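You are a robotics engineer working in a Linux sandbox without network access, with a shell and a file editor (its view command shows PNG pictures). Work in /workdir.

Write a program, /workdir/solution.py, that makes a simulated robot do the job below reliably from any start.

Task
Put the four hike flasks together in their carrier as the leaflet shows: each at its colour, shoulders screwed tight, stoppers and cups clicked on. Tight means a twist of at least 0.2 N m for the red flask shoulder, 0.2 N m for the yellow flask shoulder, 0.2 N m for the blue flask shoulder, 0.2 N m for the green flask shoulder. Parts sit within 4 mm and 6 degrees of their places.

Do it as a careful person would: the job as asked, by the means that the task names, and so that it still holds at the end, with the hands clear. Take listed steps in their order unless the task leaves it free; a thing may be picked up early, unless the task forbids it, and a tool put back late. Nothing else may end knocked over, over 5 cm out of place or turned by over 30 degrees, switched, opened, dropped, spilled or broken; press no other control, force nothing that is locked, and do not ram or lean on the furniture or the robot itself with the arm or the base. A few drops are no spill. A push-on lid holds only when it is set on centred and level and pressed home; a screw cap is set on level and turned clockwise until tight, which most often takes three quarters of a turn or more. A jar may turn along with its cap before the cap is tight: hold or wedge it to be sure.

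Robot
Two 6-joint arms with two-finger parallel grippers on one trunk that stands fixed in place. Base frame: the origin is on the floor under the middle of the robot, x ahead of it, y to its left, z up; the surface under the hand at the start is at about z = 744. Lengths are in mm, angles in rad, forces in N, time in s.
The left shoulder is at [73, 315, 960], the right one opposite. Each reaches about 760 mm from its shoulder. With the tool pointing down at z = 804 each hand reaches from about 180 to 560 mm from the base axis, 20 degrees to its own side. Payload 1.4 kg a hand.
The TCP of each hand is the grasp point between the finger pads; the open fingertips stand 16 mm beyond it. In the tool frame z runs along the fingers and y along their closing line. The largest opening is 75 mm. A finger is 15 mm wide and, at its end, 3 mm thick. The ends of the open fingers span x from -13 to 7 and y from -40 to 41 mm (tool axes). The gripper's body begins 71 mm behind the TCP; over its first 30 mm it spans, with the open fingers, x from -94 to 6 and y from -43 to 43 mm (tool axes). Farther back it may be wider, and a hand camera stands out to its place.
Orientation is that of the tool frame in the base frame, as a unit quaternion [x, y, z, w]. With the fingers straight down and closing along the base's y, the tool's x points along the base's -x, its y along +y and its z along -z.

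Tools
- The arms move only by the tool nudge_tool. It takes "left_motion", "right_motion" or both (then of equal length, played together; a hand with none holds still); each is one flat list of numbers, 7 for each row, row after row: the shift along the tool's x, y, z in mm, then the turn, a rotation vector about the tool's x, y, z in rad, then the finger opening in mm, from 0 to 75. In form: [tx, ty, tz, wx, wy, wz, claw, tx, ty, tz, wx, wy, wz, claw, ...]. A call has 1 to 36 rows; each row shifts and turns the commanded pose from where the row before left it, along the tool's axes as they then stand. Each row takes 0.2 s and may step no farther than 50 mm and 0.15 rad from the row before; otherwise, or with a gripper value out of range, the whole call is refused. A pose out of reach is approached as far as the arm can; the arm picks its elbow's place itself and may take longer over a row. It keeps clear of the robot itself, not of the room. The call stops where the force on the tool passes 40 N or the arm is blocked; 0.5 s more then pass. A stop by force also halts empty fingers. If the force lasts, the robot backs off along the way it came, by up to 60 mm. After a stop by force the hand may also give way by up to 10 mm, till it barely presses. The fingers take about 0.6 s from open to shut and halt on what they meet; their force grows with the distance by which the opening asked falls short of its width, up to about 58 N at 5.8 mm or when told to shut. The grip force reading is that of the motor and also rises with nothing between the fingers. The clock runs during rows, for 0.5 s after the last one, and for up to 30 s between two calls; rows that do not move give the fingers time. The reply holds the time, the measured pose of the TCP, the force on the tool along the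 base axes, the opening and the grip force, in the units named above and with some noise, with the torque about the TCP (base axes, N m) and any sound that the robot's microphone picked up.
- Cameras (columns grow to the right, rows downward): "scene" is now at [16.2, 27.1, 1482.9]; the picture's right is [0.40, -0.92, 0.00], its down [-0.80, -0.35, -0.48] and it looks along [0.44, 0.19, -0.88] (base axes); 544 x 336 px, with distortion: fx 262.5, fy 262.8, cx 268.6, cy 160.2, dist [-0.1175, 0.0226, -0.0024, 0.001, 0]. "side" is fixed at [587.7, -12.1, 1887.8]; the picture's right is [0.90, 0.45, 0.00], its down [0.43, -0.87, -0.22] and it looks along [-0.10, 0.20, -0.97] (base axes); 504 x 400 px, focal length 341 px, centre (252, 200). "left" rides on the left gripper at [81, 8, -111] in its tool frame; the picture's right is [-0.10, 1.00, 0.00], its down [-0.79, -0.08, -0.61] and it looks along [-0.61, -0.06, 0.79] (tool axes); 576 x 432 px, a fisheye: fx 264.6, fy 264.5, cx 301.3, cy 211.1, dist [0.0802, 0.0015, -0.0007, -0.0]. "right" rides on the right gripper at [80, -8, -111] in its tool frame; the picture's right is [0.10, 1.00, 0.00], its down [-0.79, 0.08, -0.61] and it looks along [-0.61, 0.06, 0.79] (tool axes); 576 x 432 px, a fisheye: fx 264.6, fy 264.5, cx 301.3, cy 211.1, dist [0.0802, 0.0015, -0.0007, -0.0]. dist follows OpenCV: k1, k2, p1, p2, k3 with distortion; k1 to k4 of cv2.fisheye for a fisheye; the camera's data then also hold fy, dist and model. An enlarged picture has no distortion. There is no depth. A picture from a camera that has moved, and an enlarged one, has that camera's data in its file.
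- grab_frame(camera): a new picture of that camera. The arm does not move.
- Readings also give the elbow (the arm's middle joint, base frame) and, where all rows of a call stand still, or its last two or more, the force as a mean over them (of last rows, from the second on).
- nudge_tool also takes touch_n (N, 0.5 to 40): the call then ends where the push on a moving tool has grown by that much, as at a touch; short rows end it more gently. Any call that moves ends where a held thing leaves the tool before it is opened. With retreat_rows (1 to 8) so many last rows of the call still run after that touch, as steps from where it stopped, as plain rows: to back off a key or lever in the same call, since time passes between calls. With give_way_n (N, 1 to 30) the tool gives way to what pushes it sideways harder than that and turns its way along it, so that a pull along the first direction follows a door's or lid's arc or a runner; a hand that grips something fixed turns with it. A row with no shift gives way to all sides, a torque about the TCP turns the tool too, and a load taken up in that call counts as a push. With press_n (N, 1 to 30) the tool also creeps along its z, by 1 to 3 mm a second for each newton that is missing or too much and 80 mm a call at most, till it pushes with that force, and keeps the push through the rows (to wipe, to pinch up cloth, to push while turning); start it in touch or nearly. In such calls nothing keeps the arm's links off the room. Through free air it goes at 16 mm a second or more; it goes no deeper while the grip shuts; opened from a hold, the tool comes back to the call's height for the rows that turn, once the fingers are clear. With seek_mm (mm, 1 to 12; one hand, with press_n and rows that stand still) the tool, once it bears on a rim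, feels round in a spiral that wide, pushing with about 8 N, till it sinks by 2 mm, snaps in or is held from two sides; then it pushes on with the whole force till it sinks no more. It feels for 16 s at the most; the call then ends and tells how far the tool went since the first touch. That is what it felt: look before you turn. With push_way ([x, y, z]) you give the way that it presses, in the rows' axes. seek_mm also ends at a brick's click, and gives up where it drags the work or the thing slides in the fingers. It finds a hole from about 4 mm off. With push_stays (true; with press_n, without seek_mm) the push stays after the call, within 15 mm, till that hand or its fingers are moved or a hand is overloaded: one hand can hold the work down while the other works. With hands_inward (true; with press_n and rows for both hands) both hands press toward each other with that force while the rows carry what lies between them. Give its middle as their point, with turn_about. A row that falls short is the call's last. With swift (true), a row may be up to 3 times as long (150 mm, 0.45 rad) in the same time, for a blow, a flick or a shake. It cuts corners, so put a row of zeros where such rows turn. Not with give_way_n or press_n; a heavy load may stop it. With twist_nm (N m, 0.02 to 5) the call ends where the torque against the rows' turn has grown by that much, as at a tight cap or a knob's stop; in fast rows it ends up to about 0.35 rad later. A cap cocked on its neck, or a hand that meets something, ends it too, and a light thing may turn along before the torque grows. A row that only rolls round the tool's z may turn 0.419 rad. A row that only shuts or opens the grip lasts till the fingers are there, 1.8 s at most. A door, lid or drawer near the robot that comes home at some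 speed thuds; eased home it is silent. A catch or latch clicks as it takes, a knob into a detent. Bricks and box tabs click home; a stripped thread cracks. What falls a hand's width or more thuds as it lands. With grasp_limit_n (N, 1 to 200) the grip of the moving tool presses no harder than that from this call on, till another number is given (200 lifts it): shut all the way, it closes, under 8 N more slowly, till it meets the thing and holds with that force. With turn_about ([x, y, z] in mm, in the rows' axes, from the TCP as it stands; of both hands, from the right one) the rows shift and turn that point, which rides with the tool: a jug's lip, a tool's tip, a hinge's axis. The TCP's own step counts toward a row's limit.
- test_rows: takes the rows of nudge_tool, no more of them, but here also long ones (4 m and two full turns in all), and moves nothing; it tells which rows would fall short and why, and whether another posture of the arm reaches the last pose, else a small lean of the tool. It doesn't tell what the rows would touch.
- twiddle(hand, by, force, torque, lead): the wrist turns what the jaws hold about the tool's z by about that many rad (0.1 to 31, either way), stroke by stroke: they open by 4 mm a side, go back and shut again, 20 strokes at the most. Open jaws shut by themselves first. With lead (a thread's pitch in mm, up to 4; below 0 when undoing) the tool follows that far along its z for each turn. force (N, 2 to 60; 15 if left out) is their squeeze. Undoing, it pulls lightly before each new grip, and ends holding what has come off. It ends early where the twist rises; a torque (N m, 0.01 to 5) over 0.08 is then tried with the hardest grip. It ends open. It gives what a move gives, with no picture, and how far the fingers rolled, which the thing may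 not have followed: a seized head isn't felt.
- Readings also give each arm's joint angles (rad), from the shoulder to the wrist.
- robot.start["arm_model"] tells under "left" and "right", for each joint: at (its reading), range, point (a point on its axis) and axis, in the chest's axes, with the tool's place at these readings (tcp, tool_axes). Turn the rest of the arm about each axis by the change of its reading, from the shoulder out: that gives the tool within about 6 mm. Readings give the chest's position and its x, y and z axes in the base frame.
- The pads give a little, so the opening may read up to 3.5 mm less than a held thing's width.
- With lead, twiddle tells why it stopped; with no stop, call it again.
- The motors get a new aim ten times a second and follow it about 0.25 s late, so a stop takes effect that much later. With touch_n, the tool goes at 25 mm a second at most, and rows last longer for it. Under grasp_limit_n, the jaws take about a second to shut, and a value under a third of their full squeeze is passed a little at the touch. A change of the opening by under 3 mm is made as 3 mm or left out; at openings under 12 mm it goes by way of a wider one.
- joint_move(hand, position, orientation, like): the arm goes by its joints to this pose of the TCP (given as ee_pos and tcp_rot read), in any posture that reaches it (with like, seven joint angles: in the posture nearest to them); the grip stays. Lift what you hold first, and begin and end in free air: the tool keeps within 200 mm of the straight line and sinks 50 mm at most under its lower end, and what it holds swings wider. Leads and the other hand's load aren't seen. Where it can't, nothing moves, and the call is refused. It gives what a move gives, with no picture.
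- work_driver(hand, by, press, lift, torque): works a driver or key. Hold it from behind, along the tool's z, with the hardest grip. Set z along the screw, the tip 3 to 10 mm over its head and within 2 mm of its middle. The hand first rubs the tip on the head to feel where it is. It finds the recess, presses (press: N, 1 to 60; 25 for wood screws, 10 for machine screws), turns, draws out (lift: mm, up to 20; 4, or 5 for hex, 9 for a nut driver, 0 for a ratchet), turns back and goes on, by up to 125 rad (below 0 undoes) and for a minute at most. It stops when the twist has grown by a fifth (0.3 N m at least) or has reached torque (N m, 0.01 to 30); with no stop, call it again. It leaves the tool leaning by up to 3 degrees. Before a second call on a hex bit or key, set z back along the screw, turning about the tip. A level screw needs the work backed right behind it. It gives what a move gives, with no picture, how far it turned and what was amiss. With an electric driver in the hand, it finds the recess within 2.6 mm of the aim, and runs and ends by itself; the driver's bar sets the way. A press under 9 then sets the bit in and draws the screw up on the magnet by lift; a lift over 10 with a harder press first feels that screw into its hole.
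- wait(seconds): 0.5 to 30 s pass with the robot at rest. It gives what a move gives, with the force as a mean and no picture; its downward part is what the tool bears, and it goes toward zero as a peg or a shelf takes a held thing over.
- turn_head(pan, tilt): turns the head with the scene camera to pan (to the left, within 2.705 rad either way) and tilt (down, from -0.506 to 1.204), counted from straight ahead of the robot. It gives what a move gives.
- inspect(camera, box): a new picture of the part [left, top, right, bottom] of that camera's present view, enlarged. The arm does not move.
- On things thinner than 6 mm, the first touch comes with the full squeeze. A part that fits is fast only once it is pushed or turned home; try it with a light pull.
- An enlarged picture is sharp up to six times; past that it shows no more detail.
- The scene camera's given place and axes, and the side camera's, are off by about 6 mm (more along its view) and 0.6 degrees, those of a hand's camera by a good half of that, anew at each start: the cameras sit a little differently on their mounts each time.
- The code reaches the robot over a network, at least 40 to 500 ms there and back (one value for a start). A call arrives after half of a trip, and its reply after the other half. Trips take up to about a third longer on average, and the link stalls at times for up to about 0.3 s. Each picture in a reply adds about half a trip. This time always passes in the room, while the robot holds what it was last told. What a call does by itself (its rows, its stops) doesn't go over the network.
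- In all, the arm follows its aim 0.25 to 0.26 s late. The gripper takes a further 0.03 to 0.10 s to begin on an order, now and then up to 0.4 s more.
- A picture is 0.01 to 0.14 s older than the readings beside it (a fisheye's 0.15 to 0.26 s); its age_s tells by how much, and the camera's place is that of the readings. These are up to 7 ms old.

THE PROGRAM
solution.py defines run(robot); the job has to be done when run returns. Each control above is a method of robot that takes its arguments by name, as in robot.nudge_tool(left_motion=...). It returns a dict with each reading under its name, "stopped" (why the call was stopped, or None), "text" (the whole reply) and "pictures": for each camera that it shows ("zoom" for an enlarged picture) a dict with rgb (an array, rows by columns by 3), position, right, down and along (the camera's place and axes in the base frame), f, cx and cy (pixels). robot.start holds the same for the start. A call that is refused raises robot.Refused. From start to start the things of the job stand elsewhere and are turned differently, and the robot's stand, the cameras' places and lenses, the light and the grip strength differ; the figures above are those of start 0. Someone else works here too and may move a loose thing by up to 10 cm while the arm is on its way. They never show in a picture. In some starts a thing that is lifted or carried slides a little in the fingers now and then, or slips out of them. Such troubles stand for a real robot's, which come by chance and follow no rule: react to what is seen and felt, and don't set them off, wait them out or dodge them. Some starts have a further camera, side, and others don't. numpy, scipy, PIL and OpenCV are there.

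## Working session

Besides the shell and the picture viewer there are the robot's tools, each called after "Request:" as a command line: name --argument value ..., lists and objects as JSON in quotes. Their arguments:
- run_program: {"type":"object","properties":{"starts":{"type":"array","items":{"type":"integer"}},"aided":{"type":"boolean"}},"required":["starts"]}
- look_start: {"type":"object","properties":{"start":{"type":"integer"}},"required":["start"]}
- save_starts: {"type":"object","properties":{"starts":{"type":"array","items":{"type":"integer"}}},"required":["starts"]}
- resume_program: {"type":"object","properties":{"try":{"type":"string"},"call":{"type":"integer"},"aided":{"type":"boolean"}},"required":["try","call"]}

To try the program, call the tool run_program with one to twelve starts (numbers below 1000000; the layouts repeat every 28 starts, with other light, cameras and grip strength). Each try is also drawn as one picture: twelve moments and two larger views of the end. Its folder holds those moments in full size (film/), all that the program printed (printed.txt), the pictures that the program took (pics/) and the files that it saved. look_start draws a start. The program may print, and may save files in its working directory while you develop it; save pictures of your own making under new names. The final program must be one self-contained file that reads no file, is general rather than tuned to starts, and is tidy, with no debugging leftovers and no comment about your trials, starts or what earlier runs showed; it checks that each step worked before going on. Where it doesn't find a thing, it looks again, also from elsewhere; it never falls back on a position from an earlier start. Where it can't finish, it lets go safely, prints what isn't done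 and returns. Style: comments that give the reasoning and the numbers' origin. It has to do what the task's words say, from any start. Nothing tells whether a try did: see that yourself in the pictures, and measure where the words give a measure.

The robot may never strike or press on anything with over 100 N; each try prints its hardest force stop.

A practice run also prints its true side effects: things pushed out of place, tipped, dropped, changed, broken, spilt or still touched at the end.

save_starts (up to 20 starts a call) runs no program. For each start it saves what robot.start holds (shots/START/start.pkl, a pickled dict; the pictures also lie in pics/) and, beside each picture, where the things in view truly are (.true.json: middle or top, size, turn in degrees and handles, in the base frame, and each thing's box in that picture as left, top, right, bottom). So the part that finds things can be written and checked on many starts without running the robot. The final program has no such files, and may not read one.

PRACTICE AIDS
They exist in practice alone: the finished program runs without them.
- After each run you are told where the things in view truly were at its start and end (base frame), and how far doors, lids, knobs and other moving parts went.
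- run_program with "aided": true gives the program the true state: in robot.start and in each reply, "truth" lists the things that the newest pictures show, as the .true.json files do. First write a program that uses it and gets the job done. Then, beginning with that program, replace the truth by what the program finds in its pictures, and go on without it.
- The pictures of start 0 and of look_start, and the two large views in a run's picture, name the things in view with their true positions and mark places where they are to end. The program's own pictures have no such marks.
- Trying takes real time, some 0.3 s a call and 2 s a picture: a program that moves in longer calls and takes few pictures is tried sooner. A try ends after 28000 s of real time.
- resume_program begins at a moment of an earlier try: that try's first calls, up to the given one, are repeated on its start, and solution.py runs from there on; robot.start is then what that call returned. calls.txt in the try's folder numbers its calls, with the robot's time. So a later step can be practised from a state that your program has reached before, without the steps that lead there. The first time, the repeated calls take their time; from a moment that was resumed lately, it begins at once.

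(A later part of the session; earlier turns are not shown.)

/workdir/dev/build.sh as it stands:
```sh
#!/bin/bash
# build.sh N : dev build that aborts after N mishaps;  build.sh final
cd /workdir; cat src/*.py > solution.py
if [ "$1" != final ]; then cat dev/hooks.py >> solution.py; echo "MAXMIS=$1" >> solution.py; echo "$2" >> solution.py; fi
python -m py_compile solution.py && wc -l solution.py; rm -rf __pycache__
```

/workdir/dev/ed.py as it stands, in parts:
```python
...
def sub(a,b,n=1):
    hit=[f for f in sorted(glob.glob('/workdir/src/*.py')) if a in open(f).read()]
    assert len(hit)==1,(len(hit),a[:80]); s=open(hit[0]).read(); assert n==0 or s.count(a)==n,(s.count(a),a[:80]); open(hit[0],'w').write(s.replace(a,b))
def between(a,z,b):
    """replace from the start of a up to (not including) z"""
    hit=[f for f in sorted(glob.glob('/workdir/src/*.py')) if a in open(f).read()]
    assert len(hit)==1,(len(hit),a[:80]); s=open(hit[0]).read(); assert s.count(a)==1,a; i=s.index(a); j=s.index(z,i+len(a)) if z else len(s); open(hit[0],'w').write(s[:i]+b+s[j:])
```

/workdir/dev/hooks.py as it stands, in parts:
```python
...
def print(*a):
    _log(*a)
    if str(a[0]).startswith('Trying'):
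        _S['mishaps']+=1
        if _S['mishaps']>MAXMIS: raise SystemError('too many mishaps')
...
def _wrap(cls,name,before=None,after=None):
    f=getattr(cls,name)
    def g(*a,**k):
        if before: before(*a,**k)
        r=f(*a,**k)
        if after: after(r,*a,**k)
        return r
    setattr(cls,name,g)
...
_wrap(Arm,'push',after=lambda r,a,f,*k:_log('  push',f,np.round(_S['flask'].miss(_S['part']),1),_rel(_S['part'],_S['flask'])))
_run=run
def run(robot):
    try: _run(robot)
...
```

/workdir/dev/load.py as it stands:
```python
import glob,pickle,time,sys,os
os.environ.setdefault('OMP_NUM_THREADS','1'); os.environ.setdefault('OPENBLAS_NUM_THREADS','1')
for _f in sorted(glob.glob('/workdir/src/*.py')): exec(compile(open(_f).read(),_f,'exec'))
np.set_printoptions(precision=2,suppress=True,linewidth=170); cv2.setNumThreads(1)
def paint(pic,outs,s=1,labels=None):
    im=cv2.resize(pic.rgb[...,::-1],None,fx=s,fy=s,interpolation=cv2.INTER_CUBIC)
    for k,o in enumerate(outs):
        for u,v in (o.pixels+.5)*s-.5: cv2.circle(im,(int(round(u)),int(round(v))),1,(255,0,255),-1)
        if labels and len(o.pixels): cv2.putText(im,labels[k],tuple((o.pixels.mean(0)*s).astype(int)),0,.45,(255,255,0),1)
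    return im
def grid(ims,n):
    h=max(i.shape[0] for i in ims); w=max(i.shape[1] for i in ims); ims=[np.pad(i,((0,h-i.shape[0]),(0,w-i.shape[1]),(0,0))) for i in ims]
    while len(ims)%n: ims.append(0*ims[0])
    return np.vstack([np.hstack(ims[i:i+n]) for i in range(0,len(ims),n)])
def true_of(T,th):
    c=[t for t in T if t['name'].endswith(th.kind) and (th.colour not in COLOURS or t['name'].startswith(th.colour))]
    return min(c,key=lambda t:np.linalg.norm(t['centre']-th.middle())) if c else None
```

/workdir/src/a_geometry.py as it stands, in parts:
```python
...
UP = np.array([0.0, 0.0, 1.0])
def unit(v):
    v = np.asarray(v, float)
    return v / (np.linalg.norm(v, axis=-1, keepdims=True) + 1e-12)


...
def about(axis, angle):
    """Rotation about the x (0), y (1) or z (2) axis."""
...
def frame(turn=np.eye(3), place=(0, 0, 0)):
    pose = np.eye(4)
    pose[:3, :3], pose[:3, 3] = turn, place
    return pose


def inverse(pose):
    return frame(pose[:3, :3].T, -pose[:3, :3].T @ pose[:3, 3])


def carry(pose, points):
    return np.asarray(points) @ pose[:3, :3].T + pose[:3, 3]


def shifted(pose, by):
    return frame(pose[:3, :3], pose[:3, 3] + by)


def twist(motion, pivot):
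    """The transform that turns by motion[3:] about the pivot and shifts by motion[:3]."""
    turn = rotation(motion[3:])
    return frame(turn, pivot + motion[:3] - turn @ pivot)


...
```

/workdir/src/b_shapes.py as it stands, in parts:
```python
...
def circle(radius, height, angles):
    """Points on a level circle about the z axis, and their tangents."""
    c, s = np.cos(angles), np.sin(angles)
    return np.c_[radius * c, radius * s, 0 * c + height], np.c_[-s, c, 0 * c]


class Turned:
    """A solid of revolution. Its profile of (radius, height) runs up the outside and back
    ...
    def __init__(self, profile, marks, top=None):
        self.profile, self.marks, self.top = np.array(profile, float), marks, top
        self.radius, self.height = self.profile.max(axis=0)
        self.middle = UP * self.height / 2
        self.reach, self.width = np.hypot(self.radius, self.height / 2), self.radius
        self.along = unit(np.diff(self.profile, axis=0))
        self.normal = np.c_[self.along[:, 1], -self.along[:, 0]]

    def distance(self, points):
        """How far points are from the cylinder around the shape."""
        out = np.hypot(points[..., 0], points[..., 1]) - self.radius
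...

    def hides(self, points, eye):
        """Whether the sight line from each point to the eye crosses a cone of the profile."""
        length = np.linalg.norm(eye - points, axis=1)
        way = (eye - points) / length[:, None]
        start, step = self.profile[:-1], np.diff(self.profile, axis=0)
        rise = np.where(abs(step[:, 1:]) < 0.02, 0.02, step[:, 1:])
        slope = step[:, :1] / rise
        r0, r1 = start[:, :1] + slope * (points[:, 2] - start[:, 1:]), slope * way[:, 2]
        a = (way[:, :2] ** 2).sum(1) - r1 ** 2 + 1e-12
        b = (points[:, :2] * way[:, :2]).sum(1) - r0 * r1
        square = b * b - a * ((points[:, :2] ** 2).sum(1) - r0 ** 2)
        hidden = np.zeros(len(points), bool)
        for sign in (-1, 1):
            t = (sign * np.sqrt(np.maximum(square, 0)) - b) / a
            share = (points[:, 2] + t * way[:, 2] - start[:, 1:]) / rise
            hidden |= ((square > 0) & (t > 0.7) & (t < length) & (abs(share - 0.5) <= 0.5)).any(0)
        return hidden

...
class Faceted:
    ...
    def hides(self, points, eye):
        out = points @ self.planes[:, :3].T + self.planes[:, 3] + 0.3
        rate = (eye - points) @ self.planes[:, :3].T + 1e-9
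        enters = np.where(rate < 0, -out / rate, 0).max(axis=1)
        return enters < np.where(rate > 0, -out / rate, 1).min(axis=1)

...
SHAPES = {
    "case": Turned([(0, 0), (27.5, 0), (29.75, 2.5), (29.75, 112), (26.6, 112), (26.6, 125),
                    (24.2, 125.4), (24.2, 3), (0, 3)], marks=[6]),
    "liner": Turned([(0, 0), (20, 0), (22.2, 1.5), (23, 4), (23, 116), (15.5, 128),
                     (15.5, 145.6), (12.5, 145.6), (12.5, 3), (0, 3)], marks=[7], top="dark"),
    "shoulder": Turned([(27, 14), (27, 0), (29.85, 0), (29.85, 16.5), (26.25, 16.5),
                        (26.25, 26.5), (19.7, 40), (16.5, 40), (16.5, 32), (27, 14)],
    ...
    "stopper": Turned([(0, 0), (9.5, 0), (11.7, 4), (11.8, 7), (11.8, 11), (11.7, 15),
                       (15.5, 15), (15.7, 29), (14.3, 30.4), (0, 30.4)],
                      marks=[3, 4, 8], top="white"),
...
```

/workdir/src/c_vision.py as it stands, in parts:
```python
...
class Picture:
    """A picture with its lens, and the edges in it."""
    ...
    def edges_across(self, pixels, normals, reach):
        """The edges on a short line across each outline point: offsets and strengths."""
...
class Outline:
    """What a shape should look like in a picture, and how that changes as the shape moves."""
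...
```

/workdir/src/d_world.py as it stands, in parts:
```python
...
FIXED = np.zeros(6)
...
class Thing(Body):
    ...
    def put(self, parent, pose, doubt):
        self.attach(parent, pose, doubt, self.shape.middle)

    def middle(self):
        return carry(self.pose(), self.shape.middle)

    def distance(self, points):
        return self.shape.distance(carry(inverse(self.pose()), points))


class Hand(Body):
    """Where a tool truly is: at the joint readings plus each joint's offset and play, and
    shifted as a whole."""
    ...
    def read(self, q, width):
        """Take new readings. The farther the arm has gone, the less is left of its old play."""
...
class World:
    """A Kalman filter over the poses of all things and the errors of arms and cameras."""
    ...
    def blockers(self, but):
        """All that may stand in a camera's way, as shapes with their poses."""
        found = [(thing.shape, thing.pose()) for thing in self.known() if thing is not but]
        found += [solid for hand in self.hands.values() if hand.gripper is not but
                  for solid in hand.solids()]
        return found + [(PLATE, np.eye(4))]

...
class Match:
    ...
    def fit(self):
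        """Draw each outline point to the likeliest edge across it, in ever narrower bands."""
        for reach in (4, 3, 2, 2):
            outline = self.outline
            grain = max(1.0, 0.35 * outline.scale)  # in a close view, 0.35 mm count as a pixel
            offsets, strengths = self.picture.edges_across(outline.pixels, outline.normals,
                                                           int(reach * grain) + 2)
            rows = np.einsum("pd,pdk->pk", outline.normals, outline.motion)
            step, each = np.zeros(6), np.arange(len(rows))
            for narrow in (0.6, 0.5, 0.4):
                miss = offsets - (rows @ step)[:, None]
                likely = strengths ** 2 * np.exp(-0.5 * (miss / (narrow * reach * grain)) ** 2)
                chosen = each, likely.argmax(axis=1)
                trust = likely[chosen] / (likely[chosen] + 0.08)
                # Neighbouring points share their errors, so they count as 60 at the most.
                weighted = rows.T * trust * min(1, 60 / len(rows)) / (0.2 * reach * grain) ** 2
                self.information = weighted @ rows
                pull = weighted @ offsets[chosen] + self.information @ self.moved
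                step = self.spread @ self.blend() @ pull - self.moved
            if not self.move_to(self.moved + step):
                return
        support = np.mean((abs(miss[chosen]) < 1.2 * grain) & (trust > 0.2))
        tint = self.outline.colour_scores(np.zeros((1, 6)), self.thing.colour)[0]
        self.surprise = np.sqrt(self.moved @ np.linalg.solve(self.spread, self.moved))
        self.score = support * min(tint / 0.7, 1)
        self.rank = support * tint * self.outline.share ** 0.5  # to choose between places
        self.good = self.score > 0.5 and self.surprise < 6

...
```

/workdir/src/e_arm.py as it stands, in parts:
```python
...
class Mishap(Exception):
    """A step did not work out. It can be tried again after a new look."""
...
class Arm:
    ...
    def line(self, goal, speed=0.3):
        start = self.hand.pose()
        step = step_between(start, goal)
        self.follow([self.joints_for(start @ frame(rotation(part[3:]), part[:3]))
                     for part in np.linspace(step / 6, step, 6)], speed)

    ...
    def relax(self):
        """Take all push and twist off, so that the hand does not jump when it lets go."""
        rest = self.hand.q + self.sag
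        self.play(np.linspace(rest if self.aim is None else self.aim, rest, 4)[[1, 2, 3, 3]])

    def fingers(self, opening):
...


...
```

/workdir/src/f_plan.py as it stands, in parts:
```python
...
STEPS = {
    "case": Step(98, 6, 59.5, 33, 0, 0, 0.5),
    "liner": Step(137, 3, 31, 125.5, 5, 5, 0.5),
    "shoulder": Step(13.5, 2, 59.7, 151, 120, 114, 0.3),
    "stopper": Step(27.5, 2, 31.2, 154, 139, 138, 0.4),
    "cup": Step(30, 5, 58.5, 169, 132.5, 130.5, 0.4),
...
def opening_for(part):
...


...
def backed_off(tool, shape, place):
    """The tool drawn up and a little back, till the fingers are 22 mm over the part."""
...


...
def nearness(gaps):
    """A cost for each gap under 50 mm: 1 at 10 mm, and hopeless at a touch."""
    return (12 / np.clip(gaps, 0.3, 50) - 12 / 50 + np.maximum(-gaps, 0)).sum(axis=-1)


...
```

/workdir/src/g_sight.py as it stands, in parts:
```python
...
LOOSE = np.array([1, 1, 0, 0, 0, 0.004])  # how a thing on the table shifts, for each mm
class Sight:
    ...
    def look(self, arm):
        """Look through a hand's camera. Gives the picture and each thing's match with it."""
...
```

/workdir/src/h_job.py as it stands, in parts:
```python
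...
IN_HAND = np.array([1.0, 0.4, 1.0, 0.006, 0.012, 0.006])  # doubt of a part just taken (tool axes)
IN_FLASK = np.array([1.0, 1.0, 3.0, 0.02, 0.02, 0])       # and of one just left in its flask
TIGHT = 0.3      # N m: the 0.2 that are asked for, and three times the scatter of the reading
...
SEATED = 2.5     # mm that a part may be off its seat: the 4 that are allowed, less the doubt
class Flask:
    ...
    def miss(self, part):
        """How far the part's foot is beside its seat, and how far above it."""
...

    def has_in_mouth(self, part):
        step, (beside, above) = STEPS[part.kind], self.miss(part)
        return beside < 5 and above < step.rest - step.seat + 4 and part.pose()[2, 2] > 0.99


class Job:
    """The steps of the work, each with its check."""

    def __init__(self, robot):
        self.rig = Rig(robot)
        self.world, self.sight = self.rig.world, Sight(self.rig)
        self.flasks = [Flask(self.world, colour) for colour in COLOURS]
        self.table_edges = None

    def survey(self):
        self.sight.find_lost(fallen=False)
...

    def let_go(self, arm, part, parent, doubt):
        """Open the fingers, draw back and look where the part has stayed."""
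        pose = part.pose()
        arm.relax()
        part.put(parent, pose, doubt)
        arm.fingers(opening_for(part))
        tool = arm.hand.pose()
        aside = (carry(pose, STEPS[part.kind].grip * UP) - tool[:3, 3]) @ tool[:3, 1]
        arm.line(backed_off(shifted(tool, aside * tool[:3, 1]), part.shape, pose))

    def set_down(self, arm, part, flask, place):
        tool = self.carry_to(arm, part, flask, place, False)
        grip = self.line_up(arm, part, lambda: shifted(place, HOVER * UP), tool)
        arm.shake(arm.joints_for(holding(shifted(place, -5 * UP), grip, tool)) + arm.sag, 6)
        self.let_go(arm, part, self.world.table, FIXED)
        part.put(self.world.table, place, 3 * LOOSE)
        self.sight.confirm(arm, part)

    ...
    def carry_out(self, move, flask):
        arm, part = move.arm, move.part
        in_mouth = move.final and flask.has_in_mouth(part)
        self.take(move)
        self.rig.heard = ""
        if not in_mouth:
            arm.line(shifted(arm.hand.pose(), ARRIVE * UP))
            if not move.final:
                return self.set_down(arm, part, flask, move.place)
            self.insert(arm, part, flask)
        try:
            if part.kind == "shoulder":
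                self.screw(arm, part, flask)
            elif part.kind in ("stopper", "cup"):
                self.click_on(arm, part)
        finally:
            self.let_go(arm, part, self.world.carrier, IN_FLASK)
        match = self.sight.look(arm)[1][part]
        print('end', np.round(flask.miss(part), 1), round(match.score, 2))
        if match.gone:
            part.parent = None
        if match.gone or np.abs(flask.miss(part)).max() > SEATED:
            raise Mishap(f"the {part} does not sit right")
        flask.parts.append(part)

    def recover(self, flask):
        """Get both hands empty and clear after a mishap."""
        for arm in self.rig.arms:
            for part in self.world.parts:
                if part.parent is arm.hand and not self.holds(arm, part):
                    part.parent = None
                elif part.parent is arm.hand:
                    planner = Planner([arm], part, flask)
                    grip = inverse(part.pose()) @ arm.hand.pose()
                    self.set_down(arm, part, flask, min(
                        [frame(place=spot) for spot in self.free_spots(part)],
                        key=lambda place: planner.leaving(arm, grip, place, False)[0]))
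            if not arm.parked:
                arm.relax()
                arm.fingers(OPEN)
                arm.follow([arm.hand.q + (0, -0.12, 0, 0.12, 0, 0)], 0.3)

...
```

```bash
cd /workdir && cat > dev/cal.py <<'E'
exec(open('/workdir/dev/load.py').read())
from PIL import Image
import collections
W=World(); TH=[W.carrier,W.leaflet]+W.parts
R=collections.defaultdict(list)
for run in sys.argv[2:]:
    S=[s for s in pickle.load(open(run+'/snap.pkl','rb')) if s['side']]
    P=sorted([p for p in glob.glob(run+'/pics/*.png') if ('left' in p or 'right' in p) and not os.path.basename(p).startswith('000')],key=lambda p:(int(os.path.basename(p).split('_')[0]),p))
    if len(P)!=len(S): print('mismatch',run,len(P),len(S)); continue
    for s,p in zip(S,P):
        pic=Picture(dict(s['data'],rgb=np.array(Image.open(p).convert('RGB')))); cam=s['cam'].copy()
        for side,(q,e,sh,w) in s['hands'].items():
            h=W.hands[side]; h.q=q; h.width=w; W.state[h.entries]=np.r_[e,np.zeros(6),sh]
        items=[]
        for th,(pose,par) in zip(TH,s['things']):
            th.parent=None
            if par=='NoneType': continue
            th.put(W.table,pose,FIXED); t=true_of(s['truth'],th) if th.kind!='leaflet' else None
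            if t and np.linalg.norm(t['centre']-th.middle())<10:
                turn=about(2,np.radians(t['yaw'])) if th.kind=='carrier' else np.eye(3) if t['tilt']==0 else pose[:3,:3]
                th.put(W.table,frame(turn,t['centre']-turn@th.shape.middle-(th.kind=='carrier')*UP),FIXED)
                items.append((th,np.r_[.3,.3,.3,[.003 if t['tilt']==0 else .02]*2,.005,.6 if th.kind!='carrier' else .001]))
            elif th.kind=='leaflet': items.append((th,np.r_[2,2,2,.002,.002,.003,.001]))
        for it,reach in enumerate((4,3,2,2)):
            n=6+7*len(items); H=np.zeros((n,n)); g=np.zeros(n); keep=[]
            H[np.arange(6),np.arange(6)]=1/np.r_[5,5,5,.02,.02,.02]**2
            for k,(th,sd) in enumerate(items):
                ix=np.r_[0:6,6+7*k:13+7*k]; H[ix[6:],ix[6:]]+=1/sd**2; g[ix[6:12]]-=W.state[th.entries]/sd[:6]**2
                o=Outline(pic,cam,th.shape,th.pose(),W.blockers(th),3)
                if len(o.pixels)<15: continue
                off,st=pic.edges_across(o.pixels,o.normals,reach+2)
                lk=st**2*np.exp(-.5*(off/(.6*reach))**2); c=np.arange(len(off)),lk.argmax(1); tr=lk[c]/(lk[c]+.08); d=off[c]
                rows=np.einsum('pd,pdk->pk',o.normals,o.motion)
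                own=carry(inverse(th.pose()),o.points); rad=unit(own*(1,1,0))@th.pose()[:3,:3].T
                a=(rows[:,:3]*rad).sum(1); b=rows[:,:3]@th.pose()[:3,2]
                crow=-np.c_[rows[:,:3],np.cross(o.points-cam[:3,3],rows[:,:3])]
                A=np.c_[crow,rows,a]; w=tr*min(1,60/len(d))/.5**2
                H[np.ix_(ix,ix)]+=(A.T*w)@A; g[ix]+=(A.T*w)@d
                keep.append((th,own,a,b,d,tr,o.scale))
            x=np.linalg.solve(H,g); cam=twist(x[:6],cam[:3,3])@cam
            for k,(th,sd) in enumerate(items): W.state[th.entries]+=x[6+7*k:12+7*k]
        R['cam'].append(np.r_[cam[:3,3]-s['cam'][:3,3],(cam[:3,3]-s['cam'][:3,3])@cam[:3,:3]])
        for th,own,a,b,d,tr,sc in keep:
            if th.kind in STEPS: R[th.kind].append(np.c_[np.hypot(*own[:,:2].T),own[:,2],a,b,d,tr,0*d+sc])
pickle.dump(dict(R),open(sys.argv[1],'wb'))
E
cat > dev/cal2.py <<'E'
exec(open('/workdir/dev/load.py').read())
Rs=[pickle.load(open(f,'rb')) for f in sys.argv[1:]]
c=np.array(sum([R['cam'] for R in Rs],[])); print('cam true-est',np.median(c,0),c.std(0))
for kind in STEPS:
    D=np.vstack(sum([R.get(kind,[]) for R in Rs],[])); D=D[D[:,5]>.4]; pr=SHAPES[kind].profile
    on=np.linalg.norm(D[:,None,:2]-pr,axis=2); print(kind)
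    for i,p in enumerate(pr):
        out=''
        for lo,hi in((.6,1.),(1.,1.4),(1.4,9)):
            m=(on[:,i]<1e-3)&(D[:,6]>lo)&(D[:,6]<hi)
            if m.sum()>60:
                A=D[m,2:4]; d=D[m,4]; w=np.ones(len(d))
                for _ in range(6): x=np.linalg.solve((A.T*w)@A+.02*w.sum()*np.eye(2),(A.T*w)@d); w=1/(1+((d-A@x)/.5)**2)
                out+='  dr %5.2f dz %5.2f (%d)'%(*x,m.sum())
            else: out+=' '*22
        if out.strip(): print('  corner',p,out)
        if i+1<len(pr) and pr[i+1,1]>p[1]:
          for z0,z1 in zip(*[np.linspace(p[1],pr[i+1,1],2+int((pr[i+1,1]-p[1])/30)+(pr[i+1,1]-p[1]>10))[k] for k in(slice(0,-1),slice(1,None))]):
            out=''
            for lo,hi in((.6,1.),(1.,1.4),(1.4,9)):
                m=(on.min(1)>1e-3)&(D[:,1]>z0)&(D[:,1]<z1)&(D[:,6]>lo)&(D[:,6]<hi)
                out+='  dr %5.2f (%d)'%(np.median(D[m,4]/D[m,2]),m.sum()) if m.sum()>30 else ' '*16
            if out.strip(): print('  side %.0f-%.0f'%(z0,z1),out)
E
time (python dev/cal.py /tmp/c1.pkl runs/024_start{1,2,4} & python dev/cal.py /tmp/c2.pkl runs/024_start{7,8,13}; wait); python dev/cal2.py /tmp/c1.pkl /tmp/c2.pkl
```

```text
cam true-est [-0.16 -1.47 -0.38 -1.54 -0.44  0.32] [2.05 1.77 1.76 1.65 1.86 2.07]
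case
  corner [27.5  0. ]   dr -0.40 dz  0.15 (739)                        dr -0.29 dz -0.16 (84)
  side 0-2   dr -0.62 (145)                                
  corner [29.75  2.5 ]   dr -0.66 dz -0.01 (1234)  dr -0.22 dz -0.16 (832)  dr -0.08 dz -0.02 (2503)
  side 2-24   dr -0.86 (1055)  dr -0.48 (576)  dr -0.35 (1392)
  side 24-46   dr -0.15 (1493)  dr  0.15 (1531)  dr  0.15 (1799)
  side 46-68   dr -0.04 (1943)  dr  0.08 (2297)  dr  0.18 (1891)
  side 68-90   dr -0.07 (1957)  dr  0.10 (2584)  dr  0.15 (2256)
  side 90-112   dr -0.49 (2081)  dr -0.30 (2812)  dr -0.10 (1545)
  corner [ 29.75 112.  ]   dr -0.19 dz  0.65 (1293)  dr -0.07 dz  1.03 (1702)  dr  0.08 dz  0.74 (1067)
  side 112-118   dr  1.16 (339)  dr -0.01 (511)  dr -0.11 (604)
  side 118-125   dr -0.22 (555)  dr  0.02 (535)  dr -0.09 (758)
  corner [ 26.6 125. ]   dr -0.76 dz -0.21 (3846)  dr -0.62 dz -0.09 (5094)  dr -0.16 dz -0.12 (5192)
  side 125-125   dr -0.40 (51)                  dr -0.15 (63)
  corner [ 24.2 125.4]   dr  0.12 dz  0.18 (6941)  dr  0.49 dz  0.33 (8771)  dr  0.40 dz  0.13 (8133)
liner
  corner [20.  0.]   dr  0.22 dz -0.14 (431)                                            
  side 0-2   dr  0.62 (143)                                
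  corner [22.2  1.5]   dr -0.14 dz -0.29 (1392)  dr -0.47 dz -0.51 (255)  dr  0.06 dz -0.05 (433)
  side 2-4   dr -0.41 (199)                  dr  0.08 (76)
  corner [23.  4.]   dr -0.40 dz  0.16 (263)  dr -0.19 dz  0.15 (74)  dr  0.04 dz  0.01 (251)
  side 4-26   dr -0.08 (1429)  dr  0.04 (338)  dr  0.17 (751)
  side 26-49   dr  0.01 (2086)  dr  0.02 (420)  dr  0.15 (962)
  side 49-71   dr  0.04 (2289)  dr  0.07 (499)  dr  0.18 (955)
  side 71-94   dr  0.09 (2235)  dr  0.08 (611)  dr  0.19 (1035)
  side 94-116   dr  0.14 (2069)  dr  0.14 (637)  dr  0.23 (991)
  corner [ 23. 116.]   dr  0.14 dz  0.76 (657)  dr  0.09 dz  1.37 (276)  dr  0.22 dz  0.76 (244)
  side 116-122   dr  1.21 (583)  dr  1.36 (284)  dr  1.14 (269)
  side 122-128   dr  1.07 (531)  dr  0.86 (230)  dr  0.85 (237)
  side 128-137   dr  0.42 (896)  dr  0.51 (303)  dr  0.50 (258)
  side 137-146   dr  0.32 (809)  dr  0.48 (327)  dr  0.34 (228)
  corner [ 15.5 145.6]   dr  0.47 dz -0.83 (2927)  dr  0.57 dz -0.33 (1111)  dr  0.32 dz -0.20 (1129)
  corner [ 12.5 145.6]   dr -0.61 dz  0.10 (4979)  dr -0.42 dz -0.14 (1937)  dr -0.40 dz -0.00 (1694)
shoulder
  corner [27.  0.]   dr  0.09 dz  0.86 (142)                                            
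  corner [29.85  0.  ]   dr -0.34 dz  0.20 (1371)  dr -0.29 dz  0.05 (127)                      
  side 0-8   dr -0.16 (236)                                
  side 8-16   dr -0.09 (237)  dr -0.26 (33)                
  corner [29.85 16.5 ]   dr -0.24 dz -0.08 (667)  dr -0.14 dz  0.23 (71)                      
  side 16-26   dr  0.56 (165)                                
  corner [26.25 26.5 ]   dr -0.12 dz -0.42 (530)                                            
  side 26-33   dr -0.25 (214)  dr -0.18 (34)                
  side 33-40   dr -0.01 (216)  dr  0.21 (33)                
  corner [19.7 40. ]   dr -0.81 dz -0.79 (732)  dr  0.49 dz -1.33 (139)                      
  corner [16.5 40. ]   dr  0.13 dz  0.51 (1863)  dr  0.35 dz  0.59 (278)  dr  0.51 dz  0.09 (73)
  corner [16.5 32. ]   dr  0.25 dz  1.17 (171)                                            
stopper
  corner [9.5 0. ]   dr  0.47 dz  0.03 (111)                                            
  side 0-4   dr  0.78 (41)                                
  corner [11.8  7. ]   dr -0.96 dz  0.32 (175)                                            
  corner [15.5 15. ]   dr  0.10 dz -0.31 (384)  dr  0.50 dz -0.42 (70)                      
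  side 15-22   dr  0.07 (63)                                
  side 22-29   dr -0.11 (99)  dr  0.17 (32)                
  corner [15.7 29. ]   dr -0.07 dz  0.54 (551)  dr  0.01 dz  0.34 (181)                      
  corner [14.3 30.4]   dr  1.15 dz -0.38 (1139)  dr  1.25 dz -0.70 (244)  dr  1.04 dz -0.30 (61)
cup
  corner [29.75  0.  ]   dr -0.21 dz -0.04 (1807)  dr -0.15 dz -0.13 (265)                      
  side 0-9   dr -0.39 (415)  dr -0.37 (75)                
  side 9-21   dr -0.15 (589)  dr -0.14 (134)                
  side 21-32   dr -0.09 (616)  dr -0.03 (178)                
  side 32-44   dr -0.05 (614)  dr  0.01 (182)                
  corner [28.3 43.8]   dr -0.26 dz  0.22 (1047)  dr -0.25 dz  0.23 (263)                      
  side 44-47   dr  0.10 (207)  dr  0.15 (79)                
  corner [25.8 47. ]   dr  0.06 dz  0.09 (1399)  dr  0.15 dz  0.02 (604)                      
real	0m42.925s
user	1m16.941s
sys	0m0.677s
```

```bash
cd /workdir && cat dev/ed.py dev/p1.py dev/par.sh
```

```text
import glob
def sub(a,b,n=1):
    hit=[f for f in sorted(glob.glob('/workdir/src/*.py')) if a in open(f).read()]
    assert len(hit)==1,(len(hit),a[:80]); s=open(hit[0]).read(); assert n==0 or s.count(a)==n,(s.count(a),a[:80]); open(hit[0],'w').write(s.replace(a,b))
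def between(a,z,b):
    """replace from the start of a up to (not including) z"""
    hit=[f for f in sorted(glob.glob('/workdir/src/*.py')) if a in open(f).read()]
    assert len(hit)==1,(len(hit),a[:80]); s=open(hit[0]).read(); assert s.count(a)==1,a; i=s.index(a); j=s.index(z,i+len(a)) if z else len(s); open(hit[0],'w').write(s[:i]+b+s[j:])
# offline planning over the perceived layouts
exec(open('dev/load.py').read())
class R:
    Refused=KeyError
for s in map(int,sys.argv[1:]):
    R.start=pickle.load(open(f'shots/{s}/start.pkl','rb')); job=Job(R); w=job.world; z,P=pickle.load(open(f'dev/l{s}.pkl','rb'))
    w.table.attach(None,frame(place=z*UP),FIXED)
    for t,p in zip([w.carrier,w.leaflet]+w.parts,P): t.put(w.table,p,FIXED)
    job.table_edges=ConvexHull([t.pose()[:2,3] for t in w.known()]).equations; out=[]; t0=time.time()
    def carry_out(m,flask):
        out.append('%s%s%.1f:%.0f'%('' if m.final else '*',m.arm.side[0],np.arccos(-m.tool[2,2]),m.cost))
        m.part.put(w.table,m.place,FIXED)
        if m.final: flask.parts.append(m.part)
        assert len(out)<60,out
    job.carry_out=carry_out; job.recover=lambda *a:None
    for k in STEPS: out.append('|'); job.do_step(k)
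    print(s,'%.0fs'%(time.time()-t0),*out)
#!/bin/bash
# run a script on the 12 data starts in two processes
python $1 1 2 4 5 6 7 > /tmp/a.txt 2>&1 &
python $1 8 9 10 11 12 13 > /tmp/b.txt 2>&1
wait; cat /tmp/a.txt /tmp/b.txt
```

```bash
cd /workdir && python - <<'E'
exec(open('dev/ed.py').read())
between('''    def distance(self, points):
        """How far points are from the cylinder around the shape."""''','    def hides(self, points, eye):\n        """Whether','''    def distance(self, points):
        """How far points are from the shape's convex hull."""
        planar = np.stack([np.hypot(points[..., 0], points[..., 1]), points[..., 2]], axis=-1)
        return (planar @ self.ways - self.extents).max(axis=-1)

''')
sub('''        self.normal = np.c_[self.along[:, 1], -self.along[:, 0]]
''','''        self.normal = np.c_[self.along[:, 1], -self.along[:, 0]]
        self.ways = circle(1.0, 0.0, np.linspace(-np.pi / 2, np.pi / 2, 9))[0][:, :2].T
        self.extents = (self.profile @ self.ways).max(axis=0)
''')
between('''    "case": Turned(''','''    "shoulder": Turned''','''    "case": Turned([(0, 0), (27.3, 0), (29.55, 2.4), (29.5, 22), (29.9, 27), (29.9, 88),
                    (29.6, 93), (29.65, 112.8), (26.55, 112.8), (26.4, 124.9), (24.5, 125.3),
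                    (24.5, 3), (0, 3)], marks=[10]),
    "liner": Turned([(0, 0), (20, 0), (22.2, 1.4), (23.1, 4), (23.15, 117.6), (16, 128.8),
                     (15.9, 145.4), (12.1, 145.6), (12.1, 3), (0, 3)], marks=[7], top="dark"),
''')
sub("(15.5, 15), (15.7, 29), (14.3, 30.4), (0, 30.4)]","(15.8, 14.7), (15.7, 29.3), (15.2, 30), (0, 30)]")
sub('''    """A cost for each gap under 50 mm: 1 at 10 mm, and hopeless at a touch."""
    return (12 / np.clip(gaps, 0.3, 50) - 12 / 50 + np.maximum(-gaps, 0)).sum(axis=-1)''','''    """A cost for gaps under 50 mm: 1 for one of 10 mm, and hopeless at a touch."""
    return np.linalg.norm(12 / np.clip(gaps, 0.3, 50) - 12 / 50 + np.maximum(-gaps, 0), axis=-1)''')
E
dev/par.sh dev/p1.py
```

```text
1 29s | l0.5:1 l0.5:1 l0.5:2 l0.7:5 | l0.8:3 l0.9:5 *r0.6:6 l0.6:2 *r0.9:6 l0.6:2 | l0.4:6 l0.5:8 l0.5:9 l0.6:11 | l0.6:3 l0.5:3 l0.5:2 l0.6:4 | l0.5:2 l0.6:3 l0.7:4 *r0.5:7 l0.5:2
2 24s | l0.5:1 l0.6:1 l0.7:3 l1.0:8 | r1.0:6 l0.9:7 *r0.8:6 l0.6:2 *r0.9:6 l0.6:2 | l0.4:7 l0.5:7 l0.5:8 l0.6:12 | l0.5:2 l0.5:2 l0.5:2 l0.5:2 | l0.5:2 l0.5:2 l0.5:3 l0.6:3
4 18s | l0.5:1 l0.5:1 l0.6:2 l0.8:6 | l0.6:2 l0.7:2 l0.8:3 l0.8:4 | l0.4:6 l0.4:7 l0.4:7 l0.5:8 | l0.5:2 l0.4:2 l0.4:2 l0.5:2 | l0.5:2 l0.5:2 l0.5:2 l0.5:2
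5 19s | l0.5:1 l0.7:2 l0.6:2 l0.9:6 | l0.8:3 l0.7:2 l0.8:3 l1.0:7 | l0.4:6 l0.4:7 l0.5:9 l0.6:11 | l0.6:3 l0.5:2 l0.5:2 l0.5:2 | l0.5:2 l0.5:2 l0.6:3 l0.7:4
6 20s | l0.5:1 l0.6:1 l0.6:2 l0.8:5 | l0.8:3 l0.7:2 l1.0:6 l1.0:6 | l0.5:8 l0.5:9 l0.5:9 l0.6:10 | l0.6:2 l0.5:2 l0.5:2 l0.5:2 | l0.6:3 l0.6:3 l0.6:4 l0.6:4
7 20s | l0.5:1 l0.6:1 l0.5:1 l0.7:2 | l0.7:2 l0.8:3 l0.9:4 l1.0:7 | l0.2:5 l0.3:6 l0.3:7 l0.5:9 | l0.5:2 l0.4:1 l0.4:1 l0.3:2 | l0.4:1 l0.4:2 l0.5:2 l0.6:2
8 23s | l0.5:1 l0.5:1 l0.5:1 l0.7:3 | r0.7:2 l0.7:3 l0.9:4 *r0.7:5 l0.6:1 | l0.3:5 l0.4:6 l0.3:7 l0.5:8 | l0.5:2 l0.5:2 l0.5:2 l0.5:2 | l0.5:2 l0.5:2 l0.5:2 l0.6:4
9 18s | l0.5:1 l0.7:2 l0.9:4 *l1.2:8 l0.5:2 | l0.7:2 l0.9:4 l0.9:4 l1.0:7 | l0.5:7 l0.5:7 l0.4:8 l0.5:8 | l0.5:2 l0.5:2 l0.5:2 l0.5:2 | l0.5:2 l0.5:2 l0.5:3 l0.6:3
10 25s | l0.6:1 l0.6:1 l0.6:2 l0.9:6 | l0.8:3 l0.8:4 l1.0:7 *r0.6:6 l0.7:2 | l0.6:8 l0.5:9 l0.6:10 l0.6:12 | l0.7:3 l0.6:2 l0.6:2 l0.5:3 | l0.6:3 l0.7:4 l0.6:4 l0.9:7
11 25s | l0.5:1 l0.5:1 l0.7:4 l1.0:7 | l0.8:3 l1.1:8 *r1.2:7 l0.7:2 *r0.6:5 l0.7:2 | l0.5:7 l0.5:8 l0.5:9 l0.6:10 | l0.6:2 l0.5:2 l0.5:3 l0.5:2 | l0.5:3 l0.6:3 l0.6:3 l0.6:4
12 31s | l0.5:1 l0.6:1 l0.7:3 *l1.1:7 r0.6:2 | r0.8:3 r0.9:5 *r1.0:7 l0.7:2 *r0.7:6 l0.7:2 | l0.5:7 l0.5:8 l0.6:10 l0.7:12 | r0.6:3 l0.6:2 l0.5:2 l0.5:2 | l0.6:3 l0.6:3 r0.7:3 l0.6:3
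13 23s | l0.5:1 l0.5:1 l0.5:2 *l1.1:7 l0.5:1 | l0.7:2 l0.7:2 l0.9:5 *r0.7:5 l0.6:1 | l0.3:5 l0.3:7 l0.4:7 l0.5:8 | l0.5:2 l0.5:2 l0.4:2 l0.4:1 | l0.4:2 l0.4:2 l0.5:2 l0.6:3
```

```bash
cd /workdir && python - <<'E'
exec(open('dev/ed.py').read())
sub("IN_FLASK = np.array([1.0, 1.0, 3.0, 0.02, 0.02, 0])       # and of one just left in its flask",
    "IN_FLASK = np.array([0.6, 0.6, 0.3, 0.003, 0.003, 0])     # and of one that sits in its flask")
between('''    def has_in_mouth(self, part):''','''

class Job:''','''    def has_in_mouth(self, part):
        return part.parent is self.carrier and self.miss(part)[0] < 10

    def centre(self, part, height_doubt):
        """The mouth centres the part and holds it upright, however deep it has got."""
        place = self.place(STEPS[part.kind].seat + self.miss(part)[1])
        part.put(self.carrier, place, IN_FLASK + (0, 0, height_doubt, 0, 0, 0))

    def add(self, part):
        part.put(self.carrier, shifted(part.pose(), -self.miss(part)[1] * UP), IN_FLASK)
        self.parts.append(part)
''')
between('''    def let_go(self, arm, part, parent, doubt):''','''    def set_down''','''    def let_go(self, arm, part):
        """Open the fingers and draw them back, evenly on both sides of the part."""
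        arm.relax()
        arm.fingers(opening_for(part))
        tool, pose = arm.hand.pose(), part.pose()
        aside = (carry(pose, STEPS[part.kind].grip * UP) - tool[:3, 3]) @ tool[:3, 1]
        arm.line(backed_off(shifted(tool, aside * tool[:3, 1]), part.shape, pose))

''')
sub('''        self.let_go(arm, part, self.world.table, FIXED)
        part.put(self.world.table, place, 3 * LOOSE)
''','''        part.put(self.world.table, frame(place=(*part.pose()[:2, 3], place[2, 3])), 3 * LOOSE)
        self.let_go(arm, part)
''')
sub('''            arm.relax()
            part.put(self.world.carrier, flask.place(step.seat + flask.miss(part)[1]), IN_FLASK / 3)
''','''            arm.relax()
            flask.centre(part, 1)
''')
between('''            self.let_go(arm, part, self.world.carrier, IN_FLASK)''','''    def recover''','''            flask.centre(part, 3)
            self.let_go(arm, part)
        match = self.sight.look(arm)[1][part]
        print('end', np.round(flask.miss(part), 1), round(match.score, 2))
        if match.gone:
            part.parent = None
        if match.gone or flask.miss(part)[1] > SEATED:
            raise Mishap(f"the {part} does not sit right")
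        flask.add(part)

''')
E
python - <<'E'
s=open('/workdir/dev/hooks.py').read()
s=s.replace('''_run=run
''','''def _bodies(j):
    w=j.world; return [w.table,w.head,w.carrier,w.leaflet]+w.parts+[b for h in w.hands.values() for b in(h,h.camera,h.gripper)]
def _save(j,*a):
    B=_bodies(j); ix=lambda b:B.index(b) if b else None
    pickle.dump(dict(n=_S['n'],x=j.world.state,P=j.world.covariance,B=[(ix(b.parent),b.local,b.pivot) for b in B],F=[[ix(p) for p in f.parts] for f in j.flasks],A=[(a.aim,a.opening,a.parked,a.sag) for a in j.rig.arms],C=[ix(c) for c in j.sight.calibrated],E=j.table_edges),open('state%04d.pkl'%_S['n'],'wb'))
def _load(j):
    d=pickle.load(open(RESUME,'rb')); B=_bodies(j); j.world.state,j.world.covariance=d['x'],d['P']; _S['n']=d['n']
    for b,(p,l,v) in zip(B,d['B']): b.parent,b.local,b.pivot=(None if p is None else B[p]),l,v
    for f,p in zip(j.flasks,d['F']): f.parts=[B[i] for i in p]
    for a,v in zip(j.rig.arms,d['A']): a.aim,a.opening,a.parked,a.sag=v
    j.sight.calibrated={B[i] for i in d['C']}; j.table_edges=d['E']
_wrap(Job,'choose',before=_save)
RESUME=None; _survey=Job.survey
Job.survey=lambda j:_load(j) if RESUME else _survey(j)
_run=run
''')
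open('/workdir/dev/hooks.py','w').write(s)
E
dev/build.sh 2
```

```text
1836 solution.py
```

Request:
run_program --starts '[7,5,10,12]' --aided true

```text
start 7: the program ran to its end; ended at 1690 s after 629 calls; force stops 0; side effects: none; picture: runs/025_start7/film.png
truly, at the start (base frame, mm): flask carrier middle [493.0, 217.0, 755.0], turned -73.0 degrees; red flask case middle [485.0, 675.0, 797.0], turned -114.0 degrees; flask liner middle [521.0, -142.0, 808.0], turned -121.0 degrees; yellow flask case middle [636.0, 503.0, 797.0], turned -18.0 degrees; flask liner middle [516.0, -8.0, 808.0], turned 175.0 degrees; blue flask case middle [231.0, 630.0, 797.0], turned 52.0 degrees; flask liner middle [612.0, -124.0, 808.0], turned 137.0 degrees; green flask case middle [337.0, 476.0, 797.0], turned -37.0 degrees; flask liner middle [422.0, -253.0, 808.0], turned -71.0 degrees; red flask shoulder middle [226.0, 446.0, 755.0], turned -164.0 degrees; flask stopper middle [321.0, 270.0, 750.0], turned -93.0 degrees; red flask cup middle [425.0, -171.0, 758.0], turned 1.0 degrees; yellow flask shoulder middle [336.0, 360.0, 755.0], turned 175.0 degrees; flask stopper middle [346.0, 197.0, 750.0], turned -102.0 degrees; yellow flask cup middle [233.0, 7.0, 758.0], turned -146.0 degrees; blue flask shoulder middle [189.0, 532.0, 755.0], turned -77.0 degrees
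truly, at the end (base frame, mm): flask carrier middle [492.0, 217.0, 755.0], turned -73.0 degrees; red flask case middle [468.0, 334.0, 804.0], turned 151.0 degrees; flask liner middle [512.0, 182.0, 820.0], turned -86.0 degrees; yellow flask case middle [490.0, 258.0, 804.0], turned -26.0 degrees; flask liner middle [535.0, 106.0, 820.0], turned -169.0 degrees; blue flask case middle [513.0, 181.0, 804.0], turned -16.0 degrees; flask liner middle [467.0, 334.0, 820.0], turned 121.0 degrees; green flask case middle [536.0, 105.0, 804.0], turned -106.0 degrees; flask liner middle [491.0, 258.0, 820.0], turned -15.0 degrees; red flask shoulder middle [468.0, 334.0, 875.0], turned 125.0 degrees; flask stopper middle [321.0, 270.0, 750.0], turned -93.0 degrees; red flask cup middle [425.0, -171.0, 758.0], turned 1.0 degrees; yellow flask shoulder middle [336.0, 360.0, 755.0], turned 175.0 degrees; flask stopper middle [346.0, 197.0, 750.0], turned -102.0 degrees; yellow flask cup middle [233.0, 7.0, 758.0], turned -146.0 degrees; blue flask shoulder middle [189.0, 532.0, 755.0], turned -77.0 degrees
too many mishaps
[2, 2, 2, 2] mishaps 3 real 2040

start 5: the program ran to its end; ended at 1896 s after 726 calls; force stops 0; side effects: none; picture: runs/025_start5/film.png
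truly, at the start (base frame, mm): flask carrier middle [587.0, 303.0, 759.0], turned 72.0 degrees; red flask case middle [470.0, 572.0, 801.0], turned -8.0 degrees; flask liner middle [516.0, -152.0, 812.0], turned 174.0 degrees; yellow flask case middle [614.0, 540.0, 801.0], turned -147.0 degrees; flask liner middle [477.0, 7.0, 812.0], turned -3.0 degrees; blue flask case middle [568.0, 652.0, 801.0], turned 88.0 degrees; flask liner middle [444.0, -76.0, 812.0], turned -176.0 degrees; green flask case middle [527.0, 790.0, 801.0], turned -39.0 degrees; flask liner middle [697.0, -3.0, 812.0], turned 15.0 degrees; red flask shoulder middle [356.0, 546.0, 759.0], turned -27.0 degrees; flask stopper middle [437.0, 368.0, 754.0], turned -90.0 degrees; red flask cup middle [388.0, -162.0, 762.0], turned -114.0 degrees; yellow flask shoulder middle [366.0, 314.0, 759.0], turned 102.0 degrees; flask stopper middle [434.0, 311.0, 754.0], turned -81.0 degrees; yellow flask cup middle [358.0, -5.0, 762.0], turned -57.0 degrees; blue flask shoulder middle [373.0, 679.0, 759.0], turned -126.0 degrees
truly, at the end (base frame, mm): flask carrier middle [587.0, 303.0, 759.0], turned 72.0 degrees; red flask case middle [540.0, 193.0, 808.0], turned 130.0 degrees; flask liner middle [565.0, 266.0, 824.0], turned -143.0 degrees; yellow flask case middle [565.0, 267.0, 808.0], turned 178.0 degrees; flask liner middle [613.0, 420.0, 824.0], turned 40.0 degrees; blue flask case middle [589.0, 343.0, 808.0], turned 63.0 degrees; flask liner middle [588.0, 343.0, 824.0], turned -128.0 degrees; green flask case middle [614.0, 420.0, 808.0], turned -95.0 degrees; flask liner middle [539.0, 193.0, 824.0], turned -139.0 degrees; red flask shoulder middle [540.0, 193.0, 879.0], turned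 99.0 degrees; flask stopper middle [437.0, 368.0, 754.0], turned -90.0 degrees; red flask cup middle [388.0, -162.0, 762.0], turned -114.0 degrees; yellow flask shoulder middle [366.0, 314.0, 759.0], turned 102.0 degrees; flask stopper middle [434.0, 311.0, 754.0], turned -81.0 degrees; yellow flask cup middle [358.0, -5.0, 762.0], turned -57.0 degrees; blue flask shoulder middle [373.0, 679.0, 759.0], turned -126.0 degrees
too many mishaps
[2, 2, 2, 2] mishaps 3 real 2283

start 10: the program ran to its end; ended at 2102 s after 845 calls; force stops 0; side effects: none; picture: runs/025_start10/film.png
truly, at the start (base frame, mm): flask carrier middle [594.0, 191.0, 757.0], turned -92.0 degrees; red flask case middle [597.0, 504.0, 799.0], turned -19.0 degrees; flask liner middle [713.0, 172.0, 810.0], turned -113.0 degrees; yellow flask case middle [560.0, 631.0, 799.0], turned 144.0 degrees; flask liner middle [579.0, -226.0, 810.0], turned 169.0 degrees; blue flask case middle [718.0, 463.0, 799.0], turned 92.0 degrees; flask liner middle [660.0, -89.0, 810.0], turned 38.0 degrees; green flask case middle [422.0, 658.0, 799.0], turned -140.0 degrees; flask liner middle [420.0, -118.0, 810.0], turned 100.0 degrees; red flask shoulder middle [368.0, 479.0, 757.0], turned -1.0 degrees; flask stopper middle [482.0, 323.0, 752.0], turned -99.0 degrees; red flask cup middle [487.0, -257.0, 760.0], turned -16.0 degrees; yellow flask shoulder middle [411.0, 258.0, 757.0], turned -75.0 degrees; flask stopper middle [454.0, 105.0, 752.0], turned -98.0 degrees; yellow flask cup middle [323.0, -77.0, 760.0], turned 10.0 degrees; blue flask shoulder middle [484.0, 525.0, 757.0], turned -95.0 degrees
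truly, at the end (base frame, mm): flask carrier middle [592.0, 191.0, 757.0], turned -92.0 degrees; red flask case middle [608.0, 311.0, 806.0], turned -178.0 degrees; flask liner middle [599.0, 150.0, 822.0], turned -118.0 degrees; yellow flask case middle [604.0, 231.0, 806.0], turned 108.0 degrees; flask liner middle [603.0, 231.0, 822.0], turned -104.0 degrees; blue flask case middle [600.0, 150.0, 806.0], turned 71.0 degrees; flask liner middle [607.0, 310.0, 822.0], turned -59.0 degrees; green flask case middle [596.0, 71.0, 806.0], turned 153.0 degrees; flask liner middle [595.0, 71.0, 822.0], turned 130.0 degrees; red flask shoulder middle [608.0, 311.0, 877.0], turned -162.0 degrees; flask stopper middle [482.0, 323.0, 752.0], turned -99.0 degrees; red flask cup middle [487.0, -257.0, 760.0], turned -16.0 degrees; yellow flask shoulder middle [411.0, 258.0, 757.0], turned -75.0 degrees; flask stopper middle [454.0, 105.0, 752.0], turned -98.0 degrees; yellow flask cup middle [323.0, -77.0, 760.0], turned 10.0 degrees; blue flask shoulder middle [484.0, 525.0, 757.0], turned -95.0 degrees
too many mishaps
[2, 2, 2, 2] mishaps 3 real 2511

start 12: the program ran to its end; ended at 1888 s after 733 calls; force stops 0; side effects: none; picture: runs/025_start12/film.png
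truly, at the start (base frame, mm): flask carrier middle [558.0, 103.0, 761.0], turned -96.0 degrees; red flask case middle [488.0, 442.0, 804.0], turned 3.0 degrees; flask liner middle [534.0, -269.0, 814.0], turned 145.0 degrees; yellow flask case middle [686.0, 276.0, 804.0], turned 81.0 degrees; flask liner middle [685.0, -25.0, 814.0], turned 85.0 degrees; blue flask case middle [555.0, 546.0, 804.0], turned -102.0 degrees; flask liner middle [650.0, -222.0, 814.0], turned 166.0 degrees; green flask case middle [747.0, 523.0, 804.0], turned -150.0 degrees; flask liner middle [453.0, -117.0, 814.0], turned -3.0 degrees; red flask shoulder middle [389.0, 482.0, 761.0], turned -48.0 degrees; flask stopper middle [484.0, 291.0, 756.0], turned -93.0 degrees; red flask cup middle [354.0, -219.0, 765.0], turned -171.0 degrees; yellow flask shoulder middle [373.0, 216.0, 761.0], turned -63.0 degrees; flask stopper middle [478.0, 225.0, 756.0], turned -86.0 degrees; yellow flask cup middle [348.0, -113.0, 765.0], turned 87.0 degrees; blue flask shoulder middle [422.0, 579.0, 761.0], turned -100.0 degrees
truly, at the end (base frame, mm): flask carrier middle [557.0, 103.0, 761.0], turned -96.0 degrees; red flask case middle [581.0, 220.0, 811.0], turned -107.0 degrees; flask liner middle [561.0, 61.0, 826.0], turned -178.0 degrees; yellow flask case middle [571.0, 140.0, 811.0], turned 78.0 degrees; flask liner middle [582.0, 220.0, 826.0], turned 40.0 degrees; blue flask case middle [562.0, 61.0, 811.0], turned -157.0 degrees; flask liner middle [570.0, 140.0, 826.0], turned -157.0 degrees; green flask case middle [554.0, -17.0, 811.0], turned -179.0 degrees; flask liner middle [553.0, -17.0, 826.0], turned 2.0 degrees; red flask shoulder middle [581.0, 220.0, 881.0], turned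 -166.0 degrees; flask stopper middle [484.0, 291.0, 756.0], turned -93.0 degrees; red flask cup middle [354.0, -219.0, 765.0], turned -171.0 degrees; yellow flask shoulder middle [373.0, 216.0, 761.0], turned -63.0 degrees; flask stopper middle [478.0, 225.0, 756.0], turned -86.0 degrees; yellow flask cup middle [348.0, -113.0, 765.0], turned 87.0 degrees; blue flask shoulder middle [422.0, 579.0, 761.0], turned -100.0 degrees
too many mishaps
[2, 2, 2, 2] mishaps 3 real 2301
```

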